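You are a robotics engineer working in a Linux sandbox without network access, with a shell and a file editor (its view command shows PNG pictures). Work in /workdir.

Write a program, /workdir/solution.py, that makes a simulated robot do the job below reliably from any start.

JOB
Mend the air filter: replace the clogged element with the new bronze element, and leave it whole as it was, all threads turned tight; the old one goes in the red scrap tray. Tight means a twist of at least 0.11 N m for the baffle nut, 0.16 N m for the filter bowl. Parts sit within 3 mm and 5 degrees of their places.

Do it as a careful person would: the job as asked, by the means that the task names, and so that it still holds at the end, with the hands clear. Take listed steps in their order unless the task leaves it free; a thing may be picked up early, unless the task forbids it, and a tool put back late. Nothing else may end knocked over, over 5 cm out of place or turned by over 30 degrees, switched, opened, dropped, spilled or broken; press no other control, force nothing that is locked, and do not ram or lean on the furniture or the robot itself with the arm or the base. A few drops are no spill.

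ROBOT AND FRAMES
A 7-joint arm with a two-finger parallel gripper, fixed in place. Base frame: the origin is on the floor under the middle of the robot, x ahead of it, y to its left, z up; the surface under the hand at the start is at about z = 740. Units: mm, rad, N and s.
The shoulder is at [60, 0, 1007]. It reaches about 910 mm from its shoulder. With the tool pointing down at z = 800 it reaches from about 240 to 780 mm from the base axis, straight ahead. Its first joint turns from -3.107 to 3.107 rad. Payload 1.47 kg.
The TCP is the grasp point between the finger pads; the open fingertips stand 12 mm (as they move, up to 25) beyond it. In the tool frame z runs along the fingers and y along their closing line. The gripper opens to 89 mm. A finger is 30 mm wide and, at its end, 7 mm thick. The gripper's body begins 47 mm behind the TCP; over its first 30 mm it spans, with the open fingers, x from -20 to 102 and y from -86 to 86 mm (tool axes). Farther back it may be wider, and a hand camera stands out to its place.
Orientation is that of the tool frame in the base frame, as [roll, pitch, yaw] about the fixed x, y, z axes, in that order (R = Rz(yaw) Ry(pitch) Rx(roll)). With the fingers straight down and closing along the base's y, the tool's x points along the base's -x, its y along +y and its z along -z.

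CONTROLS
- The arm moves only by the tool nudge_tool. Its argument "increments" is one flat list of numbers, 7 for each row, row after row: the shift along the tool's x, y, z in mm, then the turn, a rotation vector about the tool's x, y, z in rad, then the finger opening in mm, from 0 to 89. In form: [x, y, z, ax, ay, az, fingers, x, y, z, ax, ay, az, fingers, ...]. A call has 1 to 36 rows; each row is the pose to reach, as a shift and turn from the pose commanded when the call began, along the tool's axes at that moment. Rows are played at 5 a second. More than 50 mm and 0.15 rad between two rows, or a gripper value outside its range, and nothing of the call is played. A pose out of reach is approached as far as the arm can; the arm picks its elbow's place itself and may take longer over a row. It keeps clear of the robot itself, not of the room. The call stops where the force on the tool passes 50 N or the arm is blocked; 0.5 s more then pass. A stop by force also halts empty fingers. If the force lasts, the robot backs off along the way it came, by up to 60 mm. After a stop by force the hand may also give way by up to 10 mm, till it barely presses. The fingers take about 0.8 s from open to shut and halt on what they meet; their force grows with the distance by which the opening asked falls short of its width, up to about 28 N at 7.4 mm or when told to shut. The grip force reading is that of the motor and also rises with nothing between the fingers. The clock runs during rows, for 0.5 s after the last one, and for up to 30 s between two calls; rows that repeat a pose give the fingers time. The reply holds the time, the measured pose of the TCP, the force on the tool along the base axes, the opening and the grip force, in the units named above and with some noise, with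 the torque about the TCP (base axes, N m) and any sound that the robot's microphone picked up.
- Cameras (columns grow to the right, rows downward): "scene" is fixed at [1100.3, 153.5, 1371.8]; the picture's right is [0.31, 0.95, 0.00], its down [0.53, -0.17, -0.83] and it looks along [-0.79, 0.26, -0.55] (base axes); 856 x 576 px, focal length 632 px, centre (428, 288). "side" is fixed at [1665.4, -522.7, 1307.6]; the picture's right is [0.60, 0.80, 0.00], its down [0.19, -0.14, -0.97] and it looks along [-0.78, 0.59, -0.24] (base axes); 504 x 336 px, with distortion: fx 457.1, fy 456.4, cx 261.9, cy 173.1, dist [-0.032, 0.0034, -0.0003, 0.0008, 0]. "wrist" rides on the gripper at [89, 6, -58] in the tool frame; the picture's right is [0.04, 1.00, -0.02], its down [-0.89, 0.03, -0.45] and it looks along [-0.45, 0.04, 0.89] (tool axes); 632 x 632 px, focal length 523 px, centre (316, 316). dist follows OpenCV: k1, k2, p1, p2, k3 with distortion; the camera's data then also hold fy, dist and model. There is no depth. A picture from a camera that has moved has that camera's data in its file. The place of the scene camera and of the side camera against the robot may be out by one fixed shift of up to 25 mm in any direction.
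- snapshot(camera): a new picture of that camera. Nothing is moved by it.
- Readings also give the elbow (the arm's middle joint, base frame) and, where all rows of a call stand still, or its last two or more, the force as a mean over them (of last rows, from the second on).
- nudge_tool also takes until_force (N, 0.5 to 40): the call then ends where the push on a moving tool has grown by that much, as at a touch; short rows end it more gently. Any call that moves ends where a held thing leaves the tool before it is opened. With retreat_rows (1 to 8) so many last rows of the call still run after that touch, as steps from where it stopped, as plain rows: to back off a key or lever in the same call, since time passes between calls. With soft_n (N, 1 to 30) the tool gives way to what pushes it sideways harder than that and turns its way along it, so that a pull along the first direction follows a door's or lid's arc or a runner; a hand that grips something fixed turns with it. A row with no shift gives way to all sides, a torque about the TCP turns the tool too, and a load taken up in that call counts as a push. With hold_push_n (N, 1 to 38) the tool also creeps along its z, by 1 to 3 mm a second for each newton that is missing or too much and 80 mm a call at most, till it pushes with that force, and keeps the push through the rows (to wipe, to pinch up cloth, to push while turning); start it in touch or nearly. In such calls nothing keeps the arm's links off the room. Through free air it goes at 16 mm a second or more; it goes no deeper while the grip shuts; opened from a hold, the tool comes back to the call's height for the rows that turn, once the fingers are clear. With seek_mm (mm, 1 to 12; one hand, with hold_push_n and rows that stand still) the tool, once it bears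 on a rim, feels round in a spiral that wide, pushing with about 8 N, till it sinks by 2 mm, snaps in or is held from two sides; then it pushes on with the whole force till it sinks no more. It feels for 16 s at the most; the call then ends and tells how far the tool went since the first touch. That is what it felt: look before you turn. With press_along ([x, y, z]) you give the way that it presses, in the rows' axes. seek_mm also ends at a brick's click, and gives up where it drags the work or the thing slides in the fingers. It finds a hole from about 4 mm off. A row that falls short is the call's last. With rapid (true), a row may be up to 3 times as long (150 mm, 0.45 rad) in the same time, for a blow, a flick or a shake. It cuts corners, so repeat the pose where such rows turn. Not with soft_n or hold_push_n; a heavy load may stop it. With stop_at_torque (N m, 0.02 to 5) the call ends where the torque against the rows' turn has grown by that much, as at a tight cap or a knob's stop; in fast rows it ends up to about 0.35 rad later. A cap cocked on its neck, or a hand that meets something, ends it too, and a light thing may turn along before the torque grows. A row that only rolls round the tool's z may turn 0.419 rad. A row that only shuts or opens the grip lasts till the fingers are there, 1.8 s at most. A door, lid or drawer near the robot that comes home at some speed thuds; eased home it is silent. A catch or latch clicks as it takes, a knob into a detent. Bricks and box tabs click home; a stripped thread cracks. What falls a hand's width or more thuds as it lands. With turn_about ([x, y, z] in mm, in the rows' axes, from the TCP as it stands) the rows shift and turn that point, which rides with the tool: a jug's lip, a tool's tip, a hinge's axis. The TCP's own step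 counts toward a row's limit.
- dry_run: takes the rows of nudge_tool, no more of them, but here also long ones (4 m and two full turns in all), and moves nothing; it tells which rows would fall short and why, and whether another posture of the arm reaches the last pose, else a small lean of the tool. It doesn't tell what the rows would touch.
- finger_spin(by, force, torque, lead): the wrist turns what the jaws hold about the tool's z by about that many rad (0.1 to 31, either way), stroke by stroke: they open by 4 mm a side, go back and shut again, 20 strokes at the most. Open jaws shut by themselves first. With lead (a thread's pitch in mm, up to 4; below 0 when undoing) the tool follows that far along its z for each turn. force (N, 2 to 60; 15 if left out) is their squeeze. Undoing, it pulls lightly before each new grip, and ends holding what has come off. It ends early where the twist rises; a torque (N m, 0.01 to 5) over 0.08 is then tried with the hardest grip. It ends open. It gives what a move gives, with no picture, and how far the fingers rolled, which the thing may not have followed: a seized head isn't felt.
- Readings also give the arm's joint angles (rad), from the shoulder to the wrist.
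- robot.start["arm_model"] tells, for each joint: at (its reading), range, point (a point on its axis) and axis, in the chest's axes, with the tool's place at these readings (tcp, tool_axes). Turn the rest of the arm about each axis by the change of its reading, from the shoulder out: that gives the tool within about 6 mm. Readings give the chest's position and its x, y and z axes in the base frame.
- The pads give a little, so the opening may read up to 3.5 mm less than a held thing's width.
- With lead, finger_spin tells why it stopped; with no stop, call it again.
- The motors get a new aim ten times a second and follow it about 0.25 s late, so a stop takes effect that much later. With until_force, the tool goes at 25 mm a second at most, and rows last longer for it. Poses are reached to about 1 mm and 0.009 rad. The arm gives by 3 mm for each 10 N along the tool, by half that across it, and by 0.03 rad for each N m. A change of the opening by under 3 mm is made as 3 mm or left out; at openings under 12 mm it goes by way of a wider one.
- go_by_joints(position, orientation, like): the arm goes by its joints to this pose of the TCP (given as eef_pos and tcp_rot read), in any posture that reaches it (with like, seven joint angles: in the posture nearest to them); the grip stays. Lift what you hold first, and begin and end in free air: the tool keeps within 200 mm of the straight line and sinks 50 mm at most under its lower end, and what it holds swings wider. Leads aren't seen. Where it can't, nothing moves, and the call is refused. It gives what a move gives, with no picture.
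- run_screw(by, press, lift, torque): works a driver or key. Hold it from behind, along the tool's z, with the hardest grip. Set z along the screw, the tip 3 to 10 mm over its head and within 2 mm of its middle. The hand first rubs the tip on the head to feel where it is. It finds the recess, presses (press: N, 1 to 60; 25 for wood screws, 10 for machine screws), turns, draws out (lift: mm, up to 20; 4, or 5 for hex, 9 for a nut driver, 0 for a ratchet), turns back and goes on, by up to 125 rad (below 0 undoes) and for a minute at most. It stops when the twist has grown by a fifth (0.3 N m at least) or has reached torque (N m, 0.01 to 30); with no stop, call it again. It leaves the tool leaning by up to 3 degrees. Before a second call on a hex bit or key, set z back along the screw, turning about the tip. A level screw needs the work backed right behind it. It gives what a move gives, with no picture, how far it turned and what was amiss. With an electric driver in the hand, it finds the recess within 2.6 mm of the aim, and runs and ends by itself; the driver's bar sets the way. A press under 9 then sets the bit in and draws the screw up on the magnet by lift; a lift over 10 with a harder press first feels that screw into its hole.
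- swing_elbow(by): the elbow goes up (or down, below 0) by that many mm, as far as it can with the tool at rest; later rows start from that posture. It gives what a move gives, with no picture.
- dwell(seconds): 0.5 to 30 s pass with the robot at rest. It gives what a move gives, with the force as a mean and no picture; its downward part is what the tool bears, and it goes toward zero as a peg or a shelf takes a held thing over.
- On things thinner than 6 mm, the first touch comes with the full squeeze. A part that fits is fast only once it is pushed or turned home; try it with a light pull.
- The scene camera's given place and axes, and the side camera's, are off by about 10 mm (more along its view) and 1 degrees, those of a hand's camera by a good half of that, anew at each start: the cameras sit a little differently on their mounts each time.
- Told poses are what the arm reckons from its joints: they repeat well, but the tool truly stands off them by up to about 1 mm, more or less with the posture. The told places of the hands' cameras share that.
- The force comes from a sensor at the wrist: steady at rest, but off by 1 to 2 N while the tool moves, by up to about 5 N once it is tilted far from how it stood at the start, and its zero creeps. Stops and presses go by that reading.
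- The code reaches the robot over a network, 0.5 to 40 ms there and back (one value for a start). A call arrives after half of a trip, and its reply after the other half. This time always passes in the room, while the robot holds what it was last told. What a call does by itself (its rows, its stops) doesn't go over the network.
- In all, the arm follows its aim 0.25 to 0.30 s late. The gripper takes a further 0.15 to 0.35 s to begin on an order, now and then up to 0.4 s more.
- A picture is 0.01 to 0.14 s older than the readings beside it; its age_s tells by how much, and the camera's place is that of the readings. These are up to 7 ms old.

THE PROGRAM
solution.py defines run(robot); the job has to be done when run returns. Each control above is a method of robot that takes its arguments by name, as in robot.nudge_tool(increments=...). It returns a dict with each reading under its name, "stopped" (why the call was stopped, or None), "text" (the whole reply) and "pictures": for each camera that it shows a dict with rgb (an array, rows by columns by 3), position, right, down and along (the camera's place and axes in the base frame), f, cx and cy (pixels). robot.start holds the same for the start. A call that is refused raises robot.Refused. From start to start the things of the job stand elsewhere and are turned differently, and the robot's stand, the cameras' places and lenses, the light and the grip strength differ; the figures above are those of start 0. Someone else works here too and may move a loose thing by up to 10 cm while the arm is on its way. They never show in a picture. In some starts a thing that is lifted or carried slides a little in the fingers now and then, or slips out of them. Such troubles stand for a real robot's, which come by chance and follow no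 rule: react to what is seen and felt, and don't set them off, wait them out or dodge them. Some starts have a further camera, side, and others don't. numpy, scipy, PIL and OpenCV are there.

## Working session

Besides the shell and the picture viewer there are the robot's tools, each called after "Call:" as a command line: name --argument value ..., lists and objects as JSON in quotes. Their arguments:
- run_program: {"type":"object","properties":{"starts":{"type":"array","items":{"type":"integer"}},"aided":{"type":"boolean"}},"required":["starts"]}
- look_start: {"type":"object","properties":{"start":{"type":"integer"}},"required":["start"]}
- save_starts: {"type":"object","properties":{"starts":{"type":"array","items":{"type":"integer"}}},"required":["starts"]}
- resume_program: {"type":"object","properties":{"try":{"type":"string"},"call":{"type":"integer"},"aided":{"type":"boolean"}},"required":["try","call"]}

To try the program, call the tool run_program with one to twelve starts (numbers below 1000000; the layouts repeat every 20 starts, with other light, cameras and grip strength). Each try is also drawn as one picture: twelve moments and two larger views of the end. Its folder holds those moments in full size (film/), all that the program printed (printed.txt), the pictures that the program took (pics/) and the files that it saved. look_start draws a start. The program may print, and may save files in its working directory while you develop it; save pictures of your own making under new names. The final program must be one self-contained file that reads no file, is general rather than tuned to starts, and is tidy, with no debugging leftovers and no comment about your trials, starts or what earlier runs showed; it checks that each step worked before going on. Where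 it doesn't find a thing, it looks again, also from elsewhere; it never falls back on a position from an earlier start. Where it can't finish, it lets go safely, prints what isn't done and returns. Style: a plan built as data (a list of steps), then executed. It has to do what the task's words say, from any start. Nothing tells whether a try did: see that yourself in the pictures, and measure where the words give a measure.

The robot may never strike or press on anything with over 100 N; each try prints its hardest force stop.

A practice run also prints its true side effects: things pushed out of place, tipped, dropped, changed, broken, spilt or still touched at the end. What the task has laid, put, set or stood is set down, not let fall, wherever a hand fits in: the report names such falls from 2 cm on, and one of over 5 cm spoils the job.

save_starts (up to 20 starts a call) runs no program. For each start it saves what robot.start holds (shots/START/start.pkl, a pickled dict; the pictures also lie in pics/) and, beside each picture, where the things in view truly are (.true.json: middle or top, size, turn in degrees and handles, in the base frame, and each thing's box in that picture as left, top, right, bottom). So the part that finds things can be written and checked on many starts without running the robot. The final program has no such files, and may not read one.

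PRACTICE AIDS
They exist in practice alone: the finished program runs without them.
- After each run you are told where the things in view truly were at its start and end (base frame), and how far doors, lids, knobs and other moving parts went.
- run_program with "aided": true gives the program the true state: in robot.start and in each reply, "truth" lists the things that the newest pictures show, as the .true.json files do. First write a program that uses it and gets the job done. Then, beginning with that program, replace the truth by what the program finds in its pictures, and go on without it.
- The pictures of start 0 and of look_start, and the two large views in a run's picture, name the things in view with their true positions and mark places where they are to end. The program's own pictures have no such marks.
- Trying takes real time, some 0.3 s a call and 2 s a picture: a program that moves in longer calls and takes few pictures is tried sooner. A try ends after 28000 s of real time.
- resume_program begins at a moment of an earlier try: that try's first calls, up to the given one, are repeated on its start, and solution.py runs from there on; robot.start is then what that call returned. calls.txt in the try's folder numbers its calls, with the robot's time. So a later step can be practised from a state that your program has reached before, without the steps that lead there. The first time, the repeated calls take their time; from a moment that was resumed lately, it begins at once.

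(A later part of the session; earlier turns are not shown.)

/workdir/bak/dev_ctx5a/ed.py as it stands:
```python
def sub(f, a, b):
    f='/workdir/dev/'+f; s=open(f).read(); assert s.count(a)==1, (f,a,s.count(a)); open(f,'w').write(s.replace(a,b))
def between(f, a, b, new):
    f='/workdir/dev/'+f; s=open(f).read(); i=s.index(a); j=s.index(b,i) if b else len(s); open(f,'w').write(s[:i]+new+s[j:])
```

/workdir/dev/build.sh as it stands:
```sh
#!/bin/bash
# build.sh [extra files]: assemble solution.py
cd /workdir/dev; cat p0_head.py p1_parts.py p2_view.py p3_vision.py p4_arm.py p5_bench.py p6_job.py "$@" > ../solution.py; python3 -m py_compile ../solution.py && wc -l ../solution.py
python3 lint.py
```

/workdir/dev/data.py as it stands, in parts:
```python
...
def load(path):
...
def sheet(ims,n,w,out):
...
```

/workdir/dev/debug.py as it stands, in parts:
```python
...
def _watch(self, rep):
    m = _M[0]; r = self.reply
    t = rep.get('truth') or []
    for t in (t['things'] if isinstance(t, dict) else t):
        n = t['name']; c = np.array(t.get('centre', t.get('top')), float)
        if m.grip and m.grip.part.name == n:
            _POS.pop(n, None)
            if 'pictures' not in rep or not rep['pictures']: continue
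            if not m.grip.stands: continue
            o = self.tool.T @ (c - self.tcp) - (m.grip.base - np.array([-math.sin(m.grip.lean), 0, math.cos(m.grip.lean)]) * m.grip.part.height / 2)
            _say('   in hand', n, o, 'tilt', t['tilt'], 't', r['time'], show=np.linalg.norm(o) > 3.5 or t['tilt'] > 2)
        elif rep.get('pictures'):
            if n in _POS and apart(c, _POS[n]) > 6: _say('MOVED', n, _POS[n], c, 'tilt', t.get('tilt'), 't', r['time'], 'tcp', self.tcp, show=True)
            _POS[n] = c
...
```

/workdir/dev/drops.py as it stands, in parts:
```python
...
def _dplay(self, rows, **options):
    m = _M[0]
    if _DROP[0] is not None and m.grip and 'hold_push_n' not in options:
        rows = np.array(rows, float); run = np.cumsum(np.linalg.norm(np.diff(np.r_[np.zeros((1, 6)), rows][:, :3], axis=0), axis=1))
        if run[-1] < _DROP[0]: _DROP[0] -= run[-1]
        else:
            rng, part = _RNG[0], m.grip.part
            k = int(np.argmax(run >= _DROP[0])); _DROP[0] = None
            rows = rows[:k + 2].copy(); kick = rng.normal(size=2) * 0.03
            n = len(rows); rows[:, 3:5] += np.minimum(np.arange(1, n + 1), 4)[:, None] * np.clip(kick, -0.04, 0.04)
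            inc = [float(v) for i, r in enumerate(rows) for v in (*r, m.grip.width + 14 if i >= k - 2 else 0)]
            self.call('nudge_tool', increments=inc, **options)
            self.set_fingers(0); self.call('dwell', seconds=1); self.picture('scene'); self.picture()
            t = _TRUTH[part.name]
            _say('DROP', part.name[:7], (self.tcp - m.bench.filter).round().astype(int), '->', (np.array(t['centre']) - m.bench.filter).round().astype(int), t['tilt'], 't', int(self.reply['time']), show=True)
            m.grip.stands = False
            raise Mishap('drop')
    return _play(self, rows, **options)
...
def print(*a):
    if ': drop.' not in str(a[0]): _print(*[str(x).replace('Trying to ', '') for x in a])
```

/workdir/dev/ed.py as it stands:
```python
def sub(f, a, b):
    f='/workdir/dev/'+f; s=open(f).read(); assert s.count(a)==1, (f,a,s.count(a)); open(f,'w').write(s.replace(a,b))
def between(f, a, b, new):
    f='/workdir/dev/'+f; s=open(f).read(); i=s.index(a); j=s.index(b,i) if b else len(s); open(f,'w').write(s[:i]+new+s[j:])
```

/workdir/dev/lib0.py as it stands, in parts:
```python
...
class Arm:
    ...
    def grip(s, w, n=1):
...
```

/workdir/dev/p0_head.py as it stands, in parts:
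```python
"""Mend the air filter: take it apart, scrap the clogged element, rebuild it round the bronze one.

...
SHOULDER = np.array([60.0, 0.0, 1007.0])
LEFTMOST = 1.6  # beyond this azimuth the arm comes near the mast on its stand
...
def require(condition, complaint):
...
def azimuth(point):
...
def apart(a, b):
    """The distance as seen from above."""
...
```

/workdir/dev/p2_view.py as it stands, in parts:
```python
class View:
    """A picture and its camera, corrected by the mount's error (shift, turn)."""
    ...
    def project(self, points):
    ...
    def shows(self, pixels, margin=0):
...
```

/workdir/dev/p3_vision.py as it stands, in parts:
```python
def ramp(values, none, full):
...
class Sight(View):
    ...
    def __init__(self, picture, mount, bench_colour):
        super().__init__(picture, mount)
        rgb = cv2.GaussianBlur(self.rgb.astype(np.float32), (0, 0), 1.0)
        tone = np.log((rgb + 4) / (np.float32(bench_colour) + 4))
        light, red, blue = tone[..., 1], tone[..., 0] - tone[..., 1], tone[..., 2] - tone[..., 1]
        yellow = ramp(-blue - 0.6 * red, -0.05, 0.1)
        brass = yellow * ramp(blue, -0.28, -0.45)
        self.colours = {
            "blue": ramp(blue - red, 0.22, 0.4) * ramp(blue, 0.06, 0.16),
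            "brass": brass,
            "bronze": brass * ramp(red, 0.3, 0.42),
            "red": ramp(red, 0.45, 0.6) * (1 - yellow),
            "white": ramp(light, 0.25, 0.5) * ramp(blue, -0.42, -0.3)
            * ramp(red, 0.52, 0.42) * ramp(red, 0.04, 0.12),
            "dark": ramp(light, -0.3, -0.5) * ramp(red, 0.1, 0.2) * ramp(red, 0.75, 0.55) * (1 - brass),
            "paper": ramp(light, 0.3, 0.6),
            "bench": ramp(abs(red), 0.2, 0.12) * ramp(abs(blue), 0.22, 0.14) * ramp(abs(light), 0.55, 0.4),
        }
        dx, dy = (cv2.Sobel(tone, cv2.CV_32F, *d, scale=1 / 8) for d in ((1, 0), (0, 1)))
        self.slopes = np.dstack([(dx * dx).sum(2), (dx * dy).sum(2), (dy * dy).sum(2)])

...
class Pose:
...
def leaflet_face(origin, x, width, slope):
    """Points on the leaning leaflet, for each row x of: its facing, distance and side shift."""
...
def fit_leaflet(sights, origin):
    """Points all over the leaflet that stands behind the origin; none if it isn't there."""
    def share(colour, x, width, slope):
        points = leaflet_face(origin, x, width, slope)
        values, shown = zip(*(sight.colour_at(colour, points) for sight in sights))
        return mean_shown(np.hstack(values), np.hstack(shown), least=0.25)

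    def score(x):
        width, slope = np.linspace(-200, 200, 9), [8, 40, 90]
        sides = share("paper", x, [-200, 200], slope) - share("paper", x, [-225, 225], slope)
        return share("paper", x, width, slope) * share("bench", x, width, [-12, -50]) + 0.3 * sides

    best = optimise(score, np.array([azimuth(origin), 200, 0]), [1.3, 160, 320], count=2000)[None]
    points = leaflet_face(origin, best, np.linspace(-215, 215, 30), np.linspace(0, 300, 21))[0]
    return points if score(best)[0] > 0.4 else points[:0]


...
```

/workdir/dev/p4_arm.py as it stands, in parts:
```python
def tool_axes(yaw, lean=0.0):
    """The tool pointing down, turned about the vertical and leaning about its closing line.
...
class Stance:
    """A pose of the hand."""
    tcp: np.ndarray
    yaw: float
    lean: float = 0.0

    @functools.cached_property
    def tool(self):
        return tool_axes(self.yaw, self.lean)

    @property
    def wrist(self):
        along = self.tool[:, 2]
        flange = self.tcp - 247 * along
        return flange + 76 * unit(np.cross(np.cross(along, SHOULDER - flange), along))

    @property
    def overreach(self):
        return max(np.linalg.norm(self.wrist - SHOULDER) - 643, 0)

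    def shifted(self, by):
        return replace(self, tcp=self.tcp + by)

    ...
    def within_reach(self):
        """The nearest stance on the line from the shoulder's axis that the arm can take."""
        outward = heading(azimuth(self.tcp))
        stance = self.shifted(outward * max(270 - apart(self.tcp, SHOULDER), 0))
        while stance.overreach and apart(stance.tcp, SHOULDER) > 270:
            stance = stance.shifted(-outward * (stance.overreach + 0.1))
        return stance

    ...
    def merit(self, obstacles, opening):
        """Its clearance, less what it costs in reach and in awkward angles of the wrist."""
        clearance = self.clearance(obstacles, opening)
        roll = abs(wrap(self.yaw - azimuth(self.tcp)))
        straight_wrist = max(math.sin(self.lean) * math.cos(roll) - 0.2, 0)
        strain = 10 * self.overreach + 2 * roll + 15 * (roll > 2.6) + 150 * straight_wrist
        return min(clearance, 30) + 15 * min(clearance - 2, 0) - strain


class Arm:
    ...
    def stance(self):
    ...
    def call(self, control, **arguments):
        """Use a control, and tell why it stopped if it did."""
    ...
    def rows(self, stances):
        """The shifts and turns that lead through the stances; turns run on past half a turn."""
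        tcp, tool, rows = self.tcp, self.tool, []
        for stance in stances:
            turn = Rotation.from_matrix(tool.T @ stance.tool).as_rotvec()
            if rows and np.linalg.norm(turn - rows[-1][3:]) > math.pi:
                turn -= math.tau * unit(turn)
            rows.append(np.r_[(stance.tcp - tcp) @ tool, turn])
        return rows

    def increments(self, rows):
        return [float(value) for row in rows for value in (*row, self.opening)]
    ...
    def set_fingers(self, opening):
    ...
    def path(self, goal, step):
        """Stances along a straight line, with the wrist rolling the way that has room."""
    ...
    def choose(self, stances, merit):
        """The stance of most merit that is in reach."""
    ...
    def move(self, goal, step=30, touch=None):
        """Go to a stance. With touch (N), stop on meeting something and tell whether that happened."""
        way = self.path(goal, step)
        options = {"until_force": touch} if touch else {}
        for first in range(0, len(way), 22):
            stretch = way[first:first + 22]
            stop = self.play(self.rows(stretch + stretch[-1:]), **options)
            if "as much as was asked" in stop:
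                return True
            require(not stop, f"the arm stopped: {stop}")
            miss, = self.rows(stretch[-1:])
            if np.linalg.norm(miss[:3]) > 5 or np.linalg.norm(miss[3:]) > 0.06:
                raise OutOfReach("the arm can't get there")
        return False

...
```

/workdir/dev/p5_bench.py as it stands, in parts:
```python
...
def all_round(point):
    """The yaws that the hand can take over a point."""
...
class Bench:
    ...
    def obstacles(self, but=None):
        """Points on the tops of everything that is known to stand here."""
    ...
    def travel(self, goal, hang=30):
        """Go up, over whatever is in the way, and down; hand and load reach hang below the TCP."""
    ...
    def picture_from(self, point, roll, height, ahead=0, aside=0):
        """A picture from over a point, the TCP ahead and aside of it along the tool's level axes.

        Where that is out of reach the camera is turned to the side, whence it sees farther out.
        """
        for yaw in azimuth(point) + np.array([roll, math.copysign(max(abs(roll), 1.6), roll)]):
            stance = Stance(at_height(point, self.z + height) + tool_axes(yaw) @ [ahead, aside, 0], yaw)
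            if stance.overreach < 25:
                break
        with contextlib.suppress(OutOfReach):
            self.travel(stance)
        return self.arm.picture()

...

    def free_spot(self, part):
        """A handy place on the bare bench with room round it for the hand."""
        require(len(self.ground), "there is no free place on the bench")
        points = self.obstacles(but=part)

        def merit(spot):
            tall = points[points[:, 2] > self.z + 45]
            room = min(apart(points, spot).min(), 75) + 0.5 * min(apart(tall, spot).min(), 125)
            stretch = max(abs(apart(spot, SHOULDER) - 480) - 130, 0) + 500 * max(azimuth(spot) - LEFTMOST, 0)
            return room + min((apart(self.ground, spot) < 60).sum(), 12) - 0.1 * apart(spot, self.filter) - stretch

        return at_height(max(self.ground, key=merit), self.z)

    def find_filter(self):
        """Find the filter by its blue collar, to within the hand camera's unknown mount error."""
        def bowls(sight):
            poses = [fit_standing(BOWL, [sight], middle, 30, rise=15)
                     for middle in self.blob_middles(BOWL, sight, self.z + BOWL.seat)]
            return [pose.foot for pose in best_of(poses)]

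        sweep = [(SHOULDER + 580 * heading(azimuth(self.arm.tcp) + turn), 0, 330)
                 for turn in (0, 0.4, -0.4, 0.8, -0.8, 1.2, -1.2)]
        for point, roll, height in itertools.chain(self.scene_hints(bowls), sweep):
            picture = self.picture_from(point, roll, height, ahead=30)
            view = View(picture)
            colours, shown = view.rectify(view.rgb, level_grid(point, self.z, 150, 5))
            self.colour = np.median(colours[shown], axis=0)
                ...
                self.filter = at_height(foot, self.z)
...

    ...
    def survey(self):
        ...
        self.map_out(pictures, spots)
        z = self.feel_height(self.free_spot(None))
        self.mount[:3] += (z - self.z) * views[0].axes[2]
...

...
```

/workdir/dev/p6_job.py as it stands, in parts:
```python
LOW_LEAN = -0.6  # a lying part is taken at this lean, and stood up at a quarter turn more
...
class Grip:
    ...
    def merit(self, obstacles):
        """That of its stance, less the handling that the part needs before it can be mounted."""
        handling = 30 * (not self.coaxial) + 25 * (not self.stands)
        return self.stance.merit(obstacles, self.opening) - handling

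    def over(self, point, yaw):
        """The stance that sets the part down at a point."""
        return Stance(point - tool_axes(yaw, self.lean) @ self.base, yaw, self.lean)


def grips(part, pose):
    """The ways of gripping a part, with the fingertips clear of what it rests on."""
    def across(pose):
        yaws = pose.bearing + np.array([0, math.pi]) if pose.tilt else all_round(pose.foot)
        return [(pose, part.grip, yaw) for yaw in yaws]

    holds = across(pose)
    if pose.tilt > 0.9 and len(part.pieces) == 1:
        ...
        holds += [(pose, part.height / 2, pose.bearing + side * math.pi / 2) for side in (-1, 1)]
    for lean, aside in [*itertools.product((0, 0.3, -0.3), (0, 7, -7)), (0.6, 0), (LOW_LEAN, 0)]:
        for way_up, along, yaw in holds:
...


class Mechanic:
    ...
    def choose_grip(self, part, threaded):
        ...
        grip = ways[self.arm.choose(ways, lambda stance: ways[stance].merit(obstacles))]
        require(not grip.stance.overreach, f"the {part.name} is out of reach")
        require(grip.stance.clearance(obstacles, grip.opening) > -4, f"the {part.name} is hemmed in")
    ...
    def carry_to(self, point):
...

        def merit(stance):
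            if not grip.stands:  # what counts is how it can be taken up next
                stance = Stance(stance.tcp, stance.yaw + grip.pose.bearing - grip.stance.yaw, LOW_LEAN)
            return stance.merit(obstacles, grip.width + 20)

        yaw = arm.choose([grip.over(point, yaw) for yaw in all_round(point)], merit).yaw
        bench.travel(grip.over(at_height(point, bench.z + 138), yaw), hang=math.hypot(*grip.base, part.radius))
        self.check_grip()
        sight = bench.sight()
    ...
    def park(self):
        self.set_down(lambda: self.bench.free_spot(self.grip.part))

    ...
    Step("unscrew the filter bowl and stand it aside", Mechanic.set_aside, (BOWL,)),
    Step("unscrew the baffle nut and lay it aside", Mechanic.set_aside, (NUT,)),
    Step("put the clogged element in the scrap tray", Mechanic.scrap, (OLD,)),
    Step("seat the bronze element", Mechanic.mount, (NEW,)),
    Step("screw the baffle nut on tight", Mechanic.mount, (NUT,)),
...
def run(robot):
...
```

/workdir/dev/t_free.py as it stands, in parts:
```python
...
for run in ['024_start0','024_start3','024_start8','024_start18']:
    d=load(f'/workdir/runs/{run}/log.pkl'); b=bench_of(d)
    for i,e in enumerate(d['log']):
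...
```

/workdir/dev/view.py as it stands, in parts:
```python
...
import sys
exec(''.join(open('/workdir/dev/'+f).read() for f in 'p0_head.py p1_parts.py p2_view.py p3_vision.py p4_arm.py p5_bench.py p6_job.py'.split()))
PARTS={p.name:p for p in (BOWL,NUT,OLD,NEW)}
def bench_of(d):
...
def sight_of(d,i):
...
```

View /workdir/tmp/a.png

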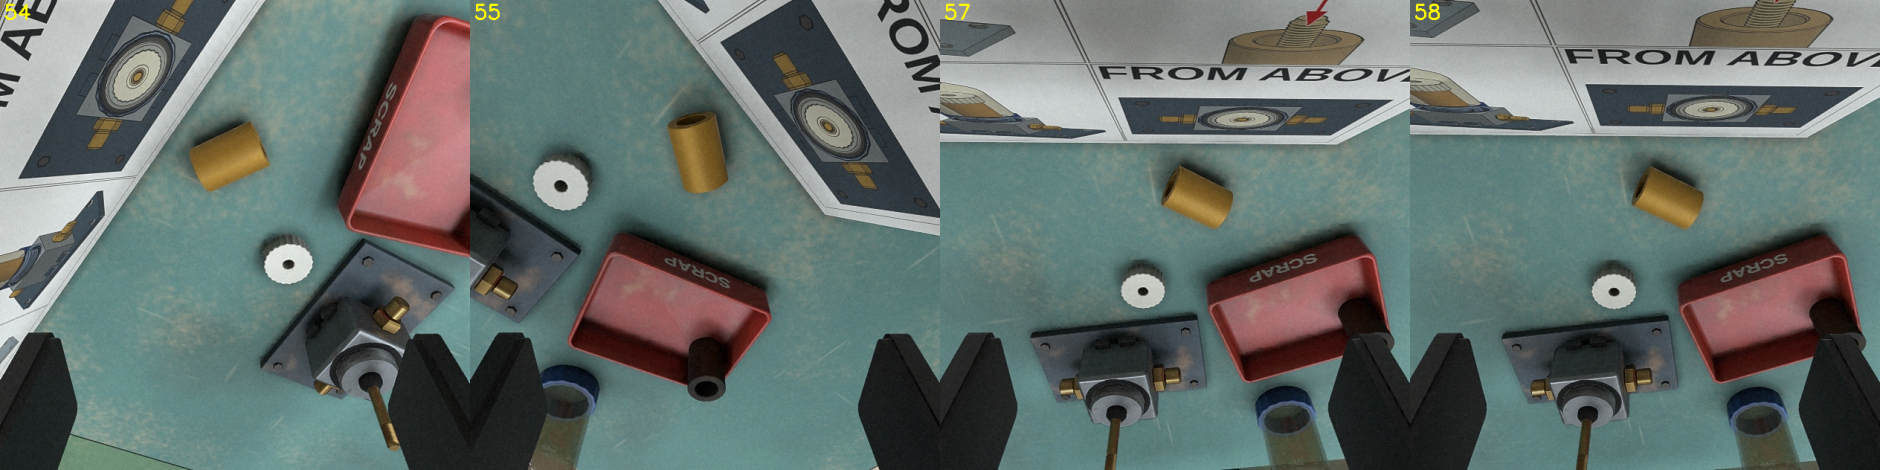

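```bash
cd /workdir/dev && cat data.py; cat > t_leaf3.py <<'E'
from view import *
import glob,multiprocessing as mp
runs=sorted(r for p in('014','015','024','026','028','029','03') for r in glob.glob(f'/workdir/runs/{p}*_*/log.pkl'))
def one(run):
    global optimise
    d=load(run)
    if d['F'] is None: return None
    b=bench_of(d); idx=[i for i,e in enumerate(d['log']) if e['tag'].endswith('survey') and e['cam']=='wrist'][-7:]
    S=[sight_of(d,i) for i in idx]; got=[]; o=optimise
    def spy(score,*a,**k): x=o(score,*a,**k); got.append((x,score(x[None])[0])); return x
    optimise=spy; pts=fit_leaflet(S[:4],b.filter); optimise=o
    x,s=got[-1]; mid=leaflet_face(b.filter,x[None],[0],[150])[0,0]
    return int(run.split('start')[1].split('/')[0])%20,run.split('/')[3],np.round(x,2).tolist(),round(float(s),2),len(pts)
if __name__=='__main__':
    for r in sorted(filter(None,mp.Pool(4).map(one,runs))): print(*r)
E
nproc; python3 t_leaf3.py
```

```text
import pickle,glob,cv2,numpy as np
def load(path):
    d=pickle.load(open(path,'rb'))
    for e in d['log']: e['pic']['rgb']=cv2.imdecode(e['pic']['rgb'],1)
    return d
PATHS={int(p.split('start')[1].split('/')[0]):p for p in glob.glob('/workdir/runs/009_start*/log.pkl')+glob.glob('/workdir/runs/012_start*/log.pkl')}
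def sheet(ims,n,w,out):
    ims=[cv2.resize(i,(w,int(w*i.shape[0]/i.shape[1])),interpolation=cv2.INTER_AREA) for i in ims]
    h=max(i.shape[0] for i in ims); ims=[np.pad(i,((0,h-i.shape[0]),(0,0),(0,0))) for i in ims]
    while len(ims)%n: ims.append(np.zeros_like(ims[0]))
    cv2.imwrite(out,np.vstack([np.hstack(ims[i:i+n]) for i in range(0,len(ims),n)])[:,:,::-1])
2multiprocessing.pool.RemoteTraceback: 
"""
Traceback (most recent call last):
  File "/workdir/dev/t_leaf3.py", line 12, in one
    x,s=got[-1]; mid=leaflet_face(b.filter,x[None],[0],[150])[0,0]
        ~~~^^^^
IndexError: list index out of range
"""

The above exception was the direct cause of the following exception:

Traceback (most recent call last):
  File "/workdir/dev/t_leaf3.py", line 15, in <module>
    for r in sorted(filter(None,mp.Pool(4).map(one,runs))): print(*r)
                                ~~~~~~~~~~~~~~^^^^^^^^^^
IndexError: list index out of range
```

```bash
cd /workdir/dev && cat > mkcache.py <<'E'
import pickle,glob,os
f='/workdir/dev/surveys.pkl'; C=pickle.load(open(f,'rb')) if os.path.exists(f) else {}
for run in sorted(glob.glob('/workdir/runs/*_*/log.pkl')):
    n=int(run.split('start')[1].split('/')[0])
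    if int(run.split('/')[3][:3])<14 or n in C: continue
    d=pickle.load(open(run,'rb'))
    if d.get('F') is None: continue
    L=[e for e in d['log'] if e['tag'].endswith('survey') and e['cam']=='wrist'][-7:]
    if len(L)==7: d['log']=L; C[n]=d
pickle.dump(C,open(f,'wb')); print(len(C))
E
python3 mkcache.py; cat > t_leaf3.py <<'E'
import view
from view import *
C=pickle.load(open('surveys.pkl','rb')); got=[]; o=view.optimise
def spy(score,*a,**k): x=o(score,*a,**k); got.append((x,score(x[None])[0])); return x
view.optimise=spy; ims=[]
for n in sorted(C,key=lambda n:n%20):
    d=C[n]
    for e in d['log']: e['pic']['rgb']=cv2.imdecode(e['pic']['rgb'],1)
    b=bench_of(d); S=[sight_of(d,i) for i in range(7)]
    pts=fit_leaflet(S[:4],b.filter); x,s=got[-1]
    print(n%20,n,'%.2f %.0f %.0f'%tuple(x),'s %.2f'%s,end=' | ')
    if n in map(int,sys.argv[1:]):
        for k in (1,2):
            im=S[k].rgb.copy()
            for u in S[k].project(leaflet_face(b.filter,x[None],np.linspace(-210,210,20),[0,40,90])[0]): cv2.circle(im,(int(u[0]),int(u[1])),2,(255,0,255),-1)
            ims+=[im,np.uint8(255*np.dstack([S[k].colours['paper'],S[k].colours['bench'],0*S[k].colours['bench']]))]
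if ims: sheet(ims,4,470,'/workdir/tmp/a.png')
E
python3 t_leaf3.py 154
```

```text
31
0 100 1.56 182 162 s 0.77 | 0 0 1.56 182 161 s 0.96 | 0 140 1.58 178 183 s 0.98 | 1 121 1.30 247 149 s 0.99 | 1 141 1.34 246 174 s 0.85 | 2 142 1.17 198 -36 s 0.89 | 3 123 2.01 172 62 s 1.01 | 3 3 2.00 172 67 s 0.94 | 3 143 2.01 172 60 s 0.94 | 4 144 1.72 223 58 s 0.66 | 5 125 0.41 200 81 s 0.98 | 5 145 0.43 201 82 s 0.48 | 6 146 1.65 155 64 s 0.79 | 7 147 1.64 212 97 s 0.78 | 8 128 0.08 222 49 s 0.70 | 8 8 0.08 220 50 s 0.99 | 8 148 0.08 220 41 s 1.02 | 9 149 1.31 161 94 s 1.08 | 10 150 1.07 160 204 s 1.08 | 11 131 1.66 185 184 s 0.55 | 11 151 1.66 187 188 s 0.83 | 12 112 0.64 141 51 s 0.90 | 12 152 0.63 138 49 s 0.95 | 13 153 1.51 223 -6 s 0.99 | 14 154 1.55 218 -51 s 0.39 | 15 135 1.85 123 73 s 1.02 | 15 155 1.87 123 86 s 0.78 | 16 136 1.55 220 84 s 1.01 | 17 137 1.72 157 222 s 0.69 | 18 18 1.75 122 36 s 0.90 | 19 139 1.36 248 182 s 1.16 | 
```

View /workdir/tmp/a.png

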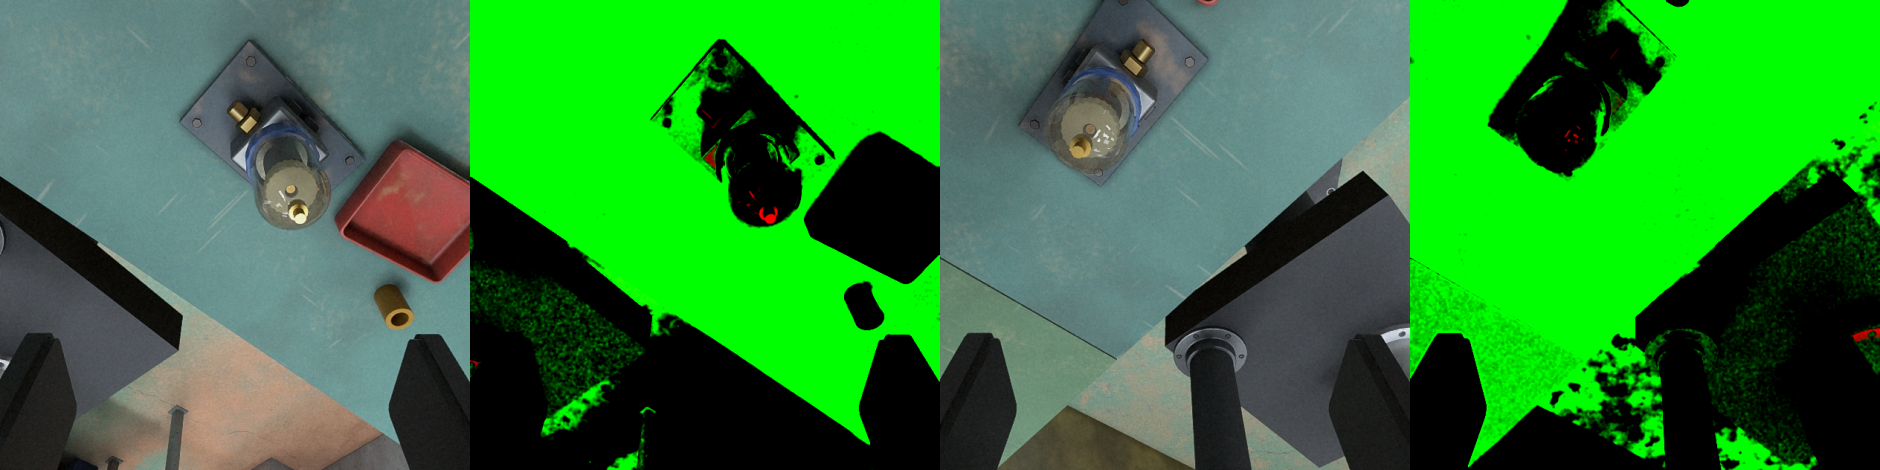

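```bash
cd /workdir/dev && python3 - <<'E'
from ed import *
f='p3_vision.py'
sub(f,'''        self.colours = {
''','''        bench = ramp(abs(red), 0.2, 0.12) * ramp(abs(blue), 0.22, 0.14) * ramp(abs(light), 0.55, 0.4)
        self.colours = {
''')
between(f,'''            "paper": ''','''        }''','''            "paper": 0.65 * ramp(light, 0.15, 0.45) + 0.35 * (1 - bench),
            "bench": bench,
''')
sub(f,"score(best)[0] > 0.4","score(best)[0] > 0.3")
E
sed -i 's/for k in (1,2)/for k in (0,3)/' t_leaf3.py; python3 t_leaf3.py 154 145
```

```text
0 100 1.56 182 159 s 1.06 | 0 0 1.57 182 167 s 1.10 | 0 140 1.58 183 175 s 1.09 | 1 121 1.30 247 148 s 1.06 | 1 141 1.36 241 179 s 1.05 | 2 142 1.18 199 -36 s 1.05 | 3 123 2.01 172 61 s 1.07 | 3 3 2.04 166 81 s 1.05 | 3 143 2.04 166 80 s 1.07 | 4 144 1.70 226 54 s 1.01 | 5 125 0.42 200 82 s 1.10 | 5 145 0.39 207 64 s 0.98 | 6 146 1.63 153 55 s 1.08 | 7 147 1.64 212 96 s 1.11 | 8 128 0.08 214 41 s 1.07 | 8 8 0.10 215 56 s 1.09 | 8 148 0.08 221 42 s 1.10 | 9 149 1.31 161 93 s 1.14 | 10 150 1.07 160 204 s 1.15 | 11 131 1.64 186 163 s 0.99 | 11 151 1.64 187 167 s 1.11 | 12 112 0.64 141 55 s 1.03 | 12 152 0.63 138 49 s 1.09 | 13 153 1.52 219 8 s 1.07 | 14 154 1.55 217 -52 s 0.97 | 15 135 1.88 118 90 s 1.13 | 15 155 1.87 122 87 s 1.09 | 16 136 1.52 224 60 s 1.11 | 17 137 1.72 156 221 s 1.18 | 18 18 1.75 122 35 s 1.07 | 19 139 1.37 248 183 s 1.21 | 
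```

View /workdir/tmp/a.png

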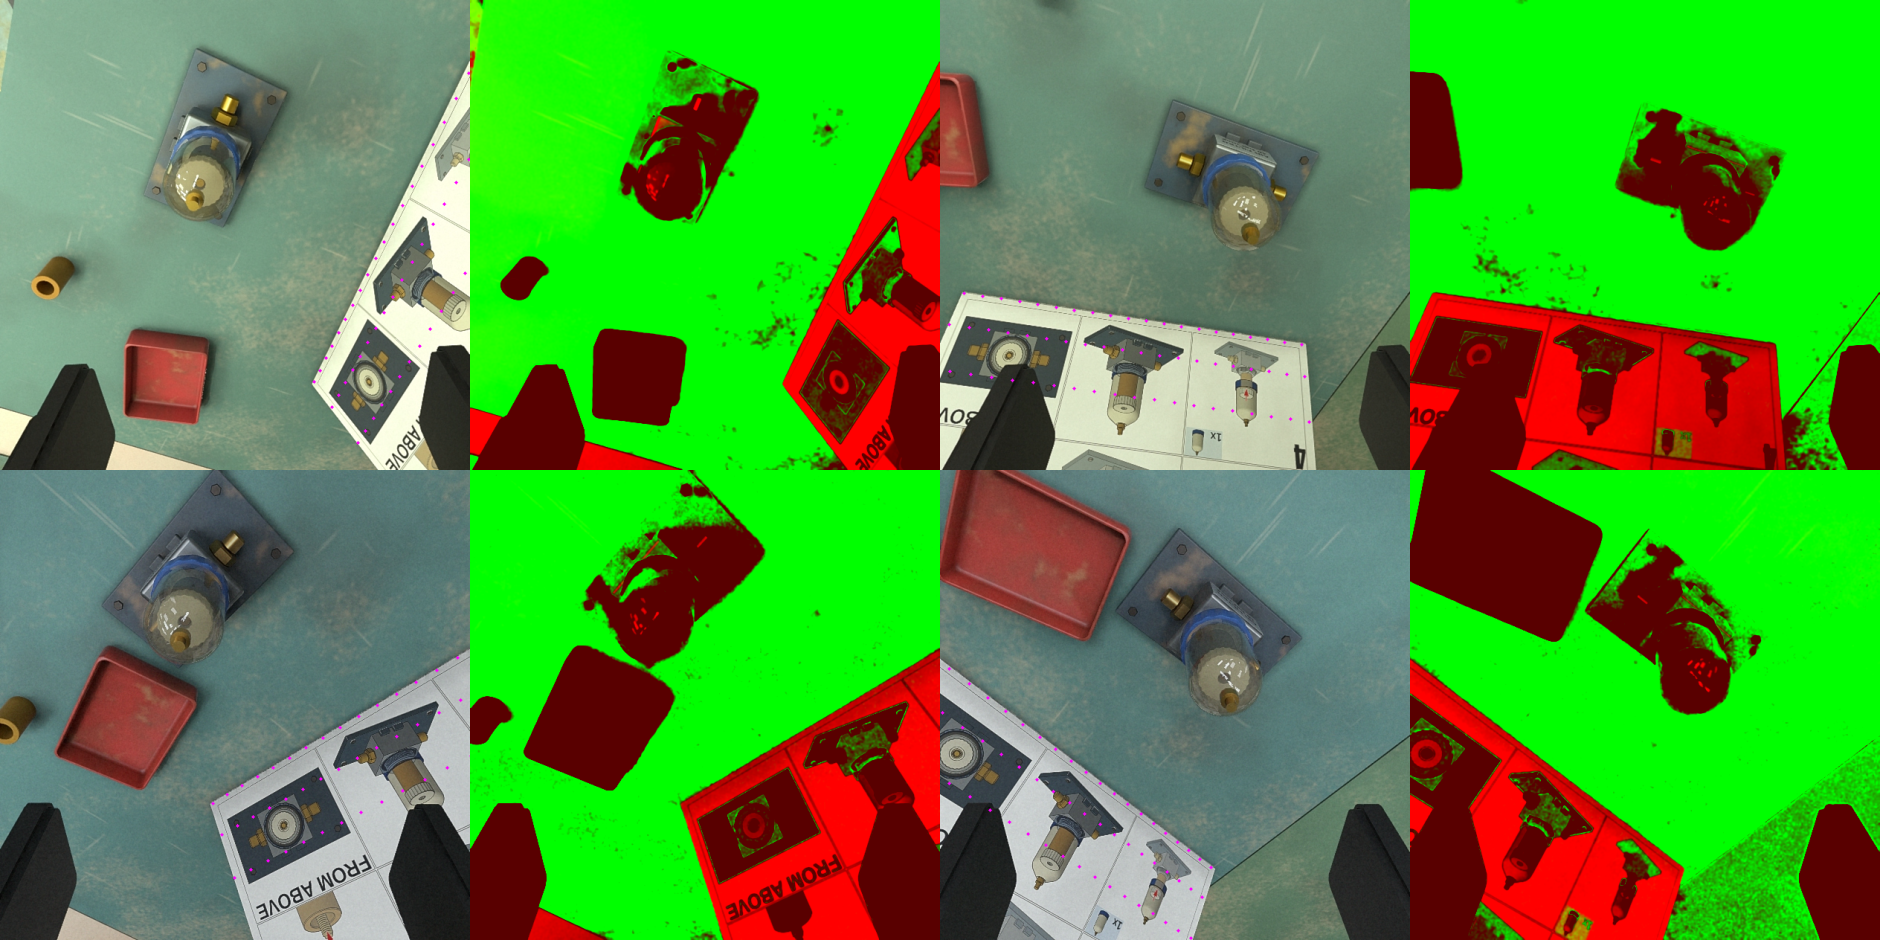

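```bash
cd /workdir/dev && python3 - <<'E'
from ed import *
sub('p3_vision.py',"score(best)[0] > 0.3","score(best)[0] > 0.5")
f='p4_arm.py'
sub(f,"strain = 10 * self.overreach + 2 * roll + 15 * (roll > 2.6) + 150 * straight_wrist","strain = 300 * (self.overreach > 0) + 2 * roll + 15 * (roll > 2.6) + 150 * straight_wrist")
sub(f,'''            rows.append(np.r_[(stance.tcp - tcp) @ tool, turn])
        return rows
''','''            rows.append(np.r_[(stance.tcp - tcp) @ tool, turn])
        pieces = math.ceil(max(np.linalg.norm(rows[0][:3]) / 45, np.linalg.norm(rows[0][3:]) / 0.135, 1))
        return [rows[0] * k / pieces for k in range(1, pieces)] + rows
''')
sub(f,"miss, = self.rows(stretch[-1:])","miss = self.rows(stretch[-1:])[-1]")
E
cat > t_x.py <<'E'
from view import *
ims=[]
for run,name in (('028_start153','baffle nut'),('028_start151','baffle nut'),('028_start150','bronze element'),('028_start151','clogged element')):
    d=load(f'/workdir/runs/{run}/log.pkl'); best={}
    for i,e in enumerate(d['log']):
        t=e['known'].get(name)
        if e['cam']!='wrist' or not t or i<10 or e['held']==name and 'dplay' not in e['tag'] and e['w']>5: continue
        V=View(e['pic'],d['mount']); c=np.array(t['centre']); u=V.project(c); dist=np.linalg.norm(c-V.eye)
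        k=round(t['tilt']/90)
        if k!=1 and V.shows(u,70) and dist>135 and dist<best.get(k,(999,))[0]: best[k]=(dist,i,u,V,t)
    for k,(dist,i,u,V,t) in sorted(best.items()):
        r=int(523*70/dist); im=cv2.resize(cv2.getRectSubPix(V.rgb,(r,r),tuple(map(float,u))),(400,400),interpolation=cv2.INTER_CUBIC)
        cv2.putText(im,f'{run[-3:]} {i} tilt {t["tilt"]}',(5,25),0,0.8,(255,255,0),2); ims.append(im)
print(t)
sheet(ims,4,400,'/workdir/tmp/a.png')
E
python3 t_x.py
```

```text
{'name': 'clogged element', 'centre': [126.0, 534.0, 762.0], 'size': [30.0, 29.0, 42.0], 'yaw': 4.0, 'tilt': 180, 'foot_top_z': [741.0, 783.0]}
```

View /workdir/tmp/a.png

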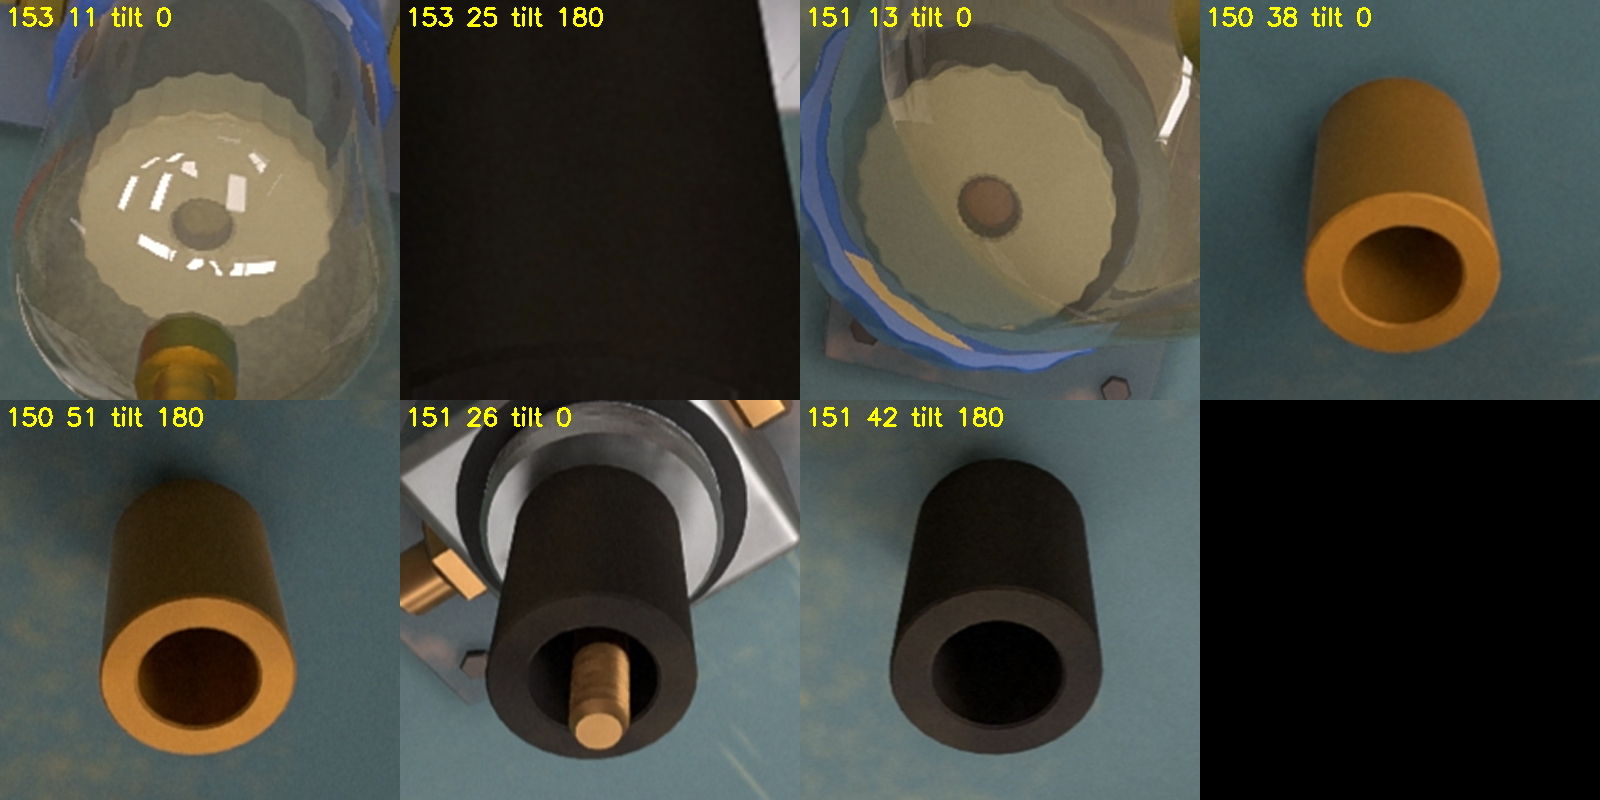

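```bash
cd /workdir/dev && grep -n "pieces = math.ceil" p4_arm.py && grep "picture" ../runs/028_start153/trace.txt | sed -n 17,26p; cat > t_x.py <<'E'
from view import *
ims=[]; name='baffle nut'
for run,idx in (('028_start153',range(18,24)),('028_start155',range(18,26))):
    d=load(f'/workdir/runs/{run}/log.pkl'); n=0
    for i in idx:
        e=d['log'][i]; t=e['known'].get(name)
        if e['cam']!='wrist': continue
        V=View(e['pic'],d['mount']); c=np.array(t['centre']); u=V.project(c); dist=np.linalg.norm(c-V.eye)
        if not V.shows(u,30) or n>=4: continue
        n+=1; r=int(523*55/dist); im=cv2.resize(cv2.getRectSubPix(V.rgb,(r,r),tuple(map(float,u))),(330,330),interpolation=cv2.INTER_CUBIC)
        cv2.putText(im,f'{run[-3:]} {i} tilt {t["tilt"]}',(5,25),0,0.7,(255,255,0),2); ims.append(im)
    print(t)
sheet(ims,4,330,'/workdir/tmp/a.png')
E
python3 t_x.py
```

```text
114:        pieces = math.ceil(max(np.linalg.norm(rows[0][:3]) / 45, np.linalg.norm(rows[0][3:]) / 0.135, 1))
   picture 16 wrist park>set_down>carry_to
   picture 17 scene park>set_down>move
   picture 18 wrist park>set_down>move
   picture 19 wrist set_aside>locate
   picture 20 wrist set_aside>locate>examine
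   picture 21 wrist set_aside>locate>examine
   picture 22 wrist scrap>locate_tray
   picture 23 wrist scrap>locate
   picture 24 wrist scrap>take>pick
   picture 25 wrist scrap>take>pick
{'name': 'baffle nut', 'centre': [31.0, 414.0, 738.0], 'size': [35.0, 35.0, 14.0], 'yaw': -174.0, 'tilt': 180, 'foot_top_z': [731.0, 745.0]}
{'name': 'baffle nut', 'centre': [90.0, 346.0, 741.0], 'size': [35.0, 35.0, 14.0], 'yaw': 111.0, 'tilt': 0, 'foot_top_z': [734.0, 748.0]}
```

View /workdir/tmp/a.png

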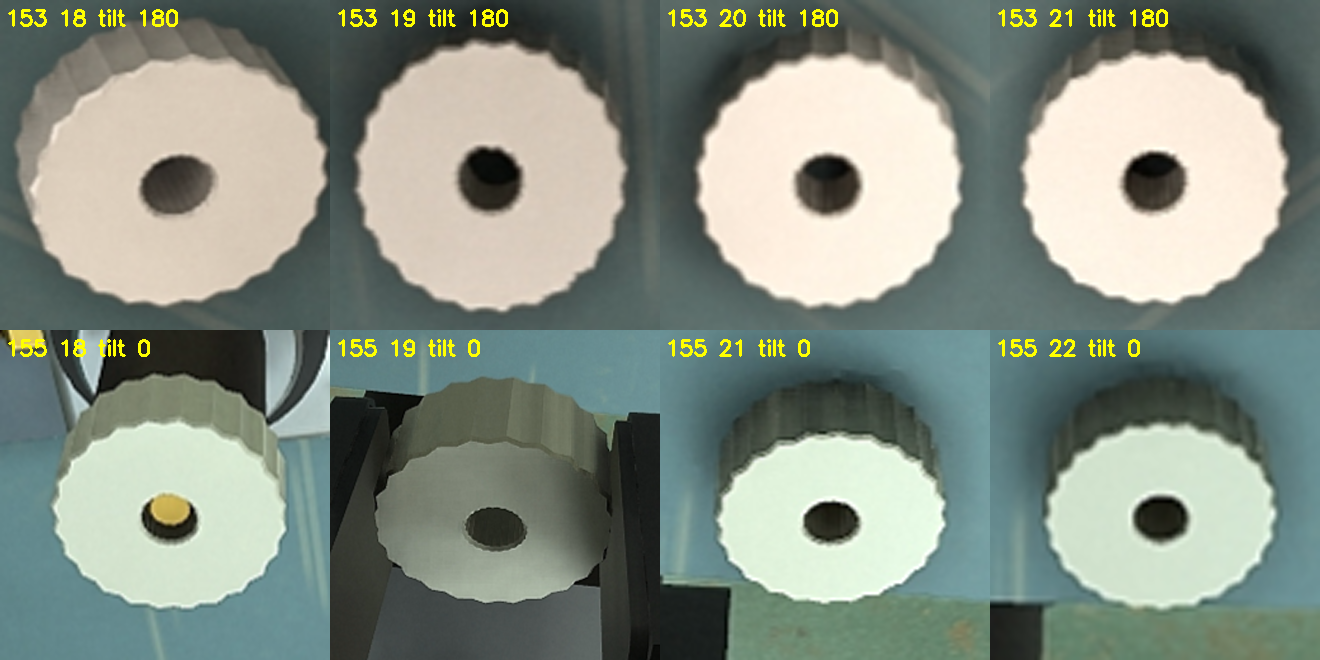

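```bash
cd /workdir/dev && python3 - <<'E'
from ed import *
f='p4_arm.py'
sub(f,'''    @property
    def wrist(self):''','''    @functools.cached_property
    def wrist(self):''')
sub(f,'''    @property
    def overreach(self):
        return max(np.linalg.norm(self.wrist - SHOULDER) - 643, 0)
''','''    @property
    def slack(self):
        """How much farther the arm could stretch."""
        return 643 - np.linalg.norm(self.wrist - SHOULDER)
''')
sub(f,'''        while stance.overreach and apart(stance.tcp, SHOULDER) > 270:
            stance = stance.shifted(-outward * (stance.overreach + 0.1))''','''        while stance.slack < 0 and apart(stance.tcp, SHOULDER) > 270:
            stance = stance.shifted(outward * (stance.slack - 0.1))''')
sub(f,"        strain = 300 * (self.overreach > 0) + 2 * roll + 15 * (roll > 2.6) + 150 * straight_wrist",
"        stretch = 0.4 * max(40 - self.slack, 0) + 300 * (self.slack < 0)\n        strain = stretch + 2 * roll + 15 * (roll > 2.6) + 150 * straight_wrist")
f='p5_bench.py'
sub(f,"stance.overreach < 25","stance.slack > -25")
between(f,"    def free_spot(","    def find_filter",'''    def free_spot(self, ease=lambda spot, obstacles: 0):
        """A handy place on the bare bench with room round it; ease tells how well it suits the hand."""
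        require(len(self.ground), "there is no free place on the bench")
        points = self.obstacles()
        tall = points[points[:, 2] > self.z + 45]

        def merit(spot):
            room = min(apart(points, spot).min(), 75) + 0.5 * min(apart(tall, spot).min(), 125)
            inland = min((apart(self.ground, spot) < 60).sum(), 12)
            remote = (0.1 * apart(spot, self.filter) + max(abs(apart(spot, SHOULDER) - 480) - 130, 0)
                      + 500 * max(azimuth(spot) - LEFTMOST, 0))
            return room + inland - remote + ease(spot, points)

        return max(self.ground, key=merit)

''')
sub(f,"self.free_spot(None)","self.free_spot()")
f='p6_job.py'
sub(f,"require(not grip.stance.overreach,","require(grip.stance.slack >= 0,")
sub(f,'''        return Stance(point - tool_axes(yaw, self.lean) @ self.base, yaw, self.lean)
''','''        return Stance(point - tool_axes(yaw, self.lean) @ self.base, yaw, self.lean)

    def ease(self, stance, obstacles):
        """The merit of a stance for setting the part down, and for taking it up again if it lies."""
        again = Stance(stance.tcp, stance.yaw + self.pose.bearing - self.stance.yaw, LOW_LEAN)
        return min(s.merit(obstacles, self.width + 20) for s in [stance] + [again] * (not self.stands))

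    def ease_at(self, point, obstacles):
        return max(self.ease(self.over(point, yaw), obstacles) for yaw in all_round(point)[2::4])
''')
between(f,'''
        def merit(stance):
            if not grip.stands:''',"        bench.travel(grip.over(",'''        yaw = arm.choose([grip.over(point, yaw) for yaw in all_round(point)],
                         lambda stance: grip.ease(stance, obstacles)).yaw
''')
sub(f,"self.bench.free_spot(self.grip.part)","self.bench.free_spot(self.grip.ease_at)")
between(f,"    def across(pose):","    for lean, aside in",'''    def across(pose, along=part.grip):
        yaws = pose.bearing + np.array([0, math.pi]) if pose.tilt else all_round(pose.foot)
        return [(pose, along, yaw) for yaw in yaws]

    holds = across(pose)
    if len(part.pieces) == 1 and pose.tilt > 0.9:
        holds += across(Pose(pose.foot + pose.axis * part.height, -pose.axis))
        holds += [(pose, part.height / 2, pose.bearing + side * math.pi / 2) for side in (-1, 1)]
    elif len(part.pieces) == 1:
        holds += across(pose, part.height + 10)
''')
sub(f,'''        handling = 30 * (not self.coaxial) + 25 * (not self.stands)
''','''        shallow = self.base[2] > self.part.grip + 5
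        handling = 30 * (not self.coaxial) + 25 * (not self.stands) + 30 * shallow
''')
sub(f,'''"""That of its stance, less the handling that the part needs before it can be mounted."""''','''"""That of its stance, less for a shallow grip and for one that has to be changed on the way."""''')
sub('drops.py',"            self.set_fingers(0); self.call('dwell'","            m.grip.stands = False\n            self.set_fingers(0); self.call('dwell'")
sub('drops.py',"kick = rng.normal(size=2) * 0.03","kick = rng.normal(size=2) * 0.03")
sub('drops.py',"[str(x).replace('Trying to ', '') for x in a]","[str(x).replace('Trying to ', '').replace('; the commanded pose is now the measured one', '').replace('the arm stopped: stopped in ', '') for x in a]")
sub('debug.py',"or t['tilt'] > 2)","or 2 < t['tilt'] < 178)")
E
./build.sh debug.py drops.py
```

```text
1337 ../solution.py
```

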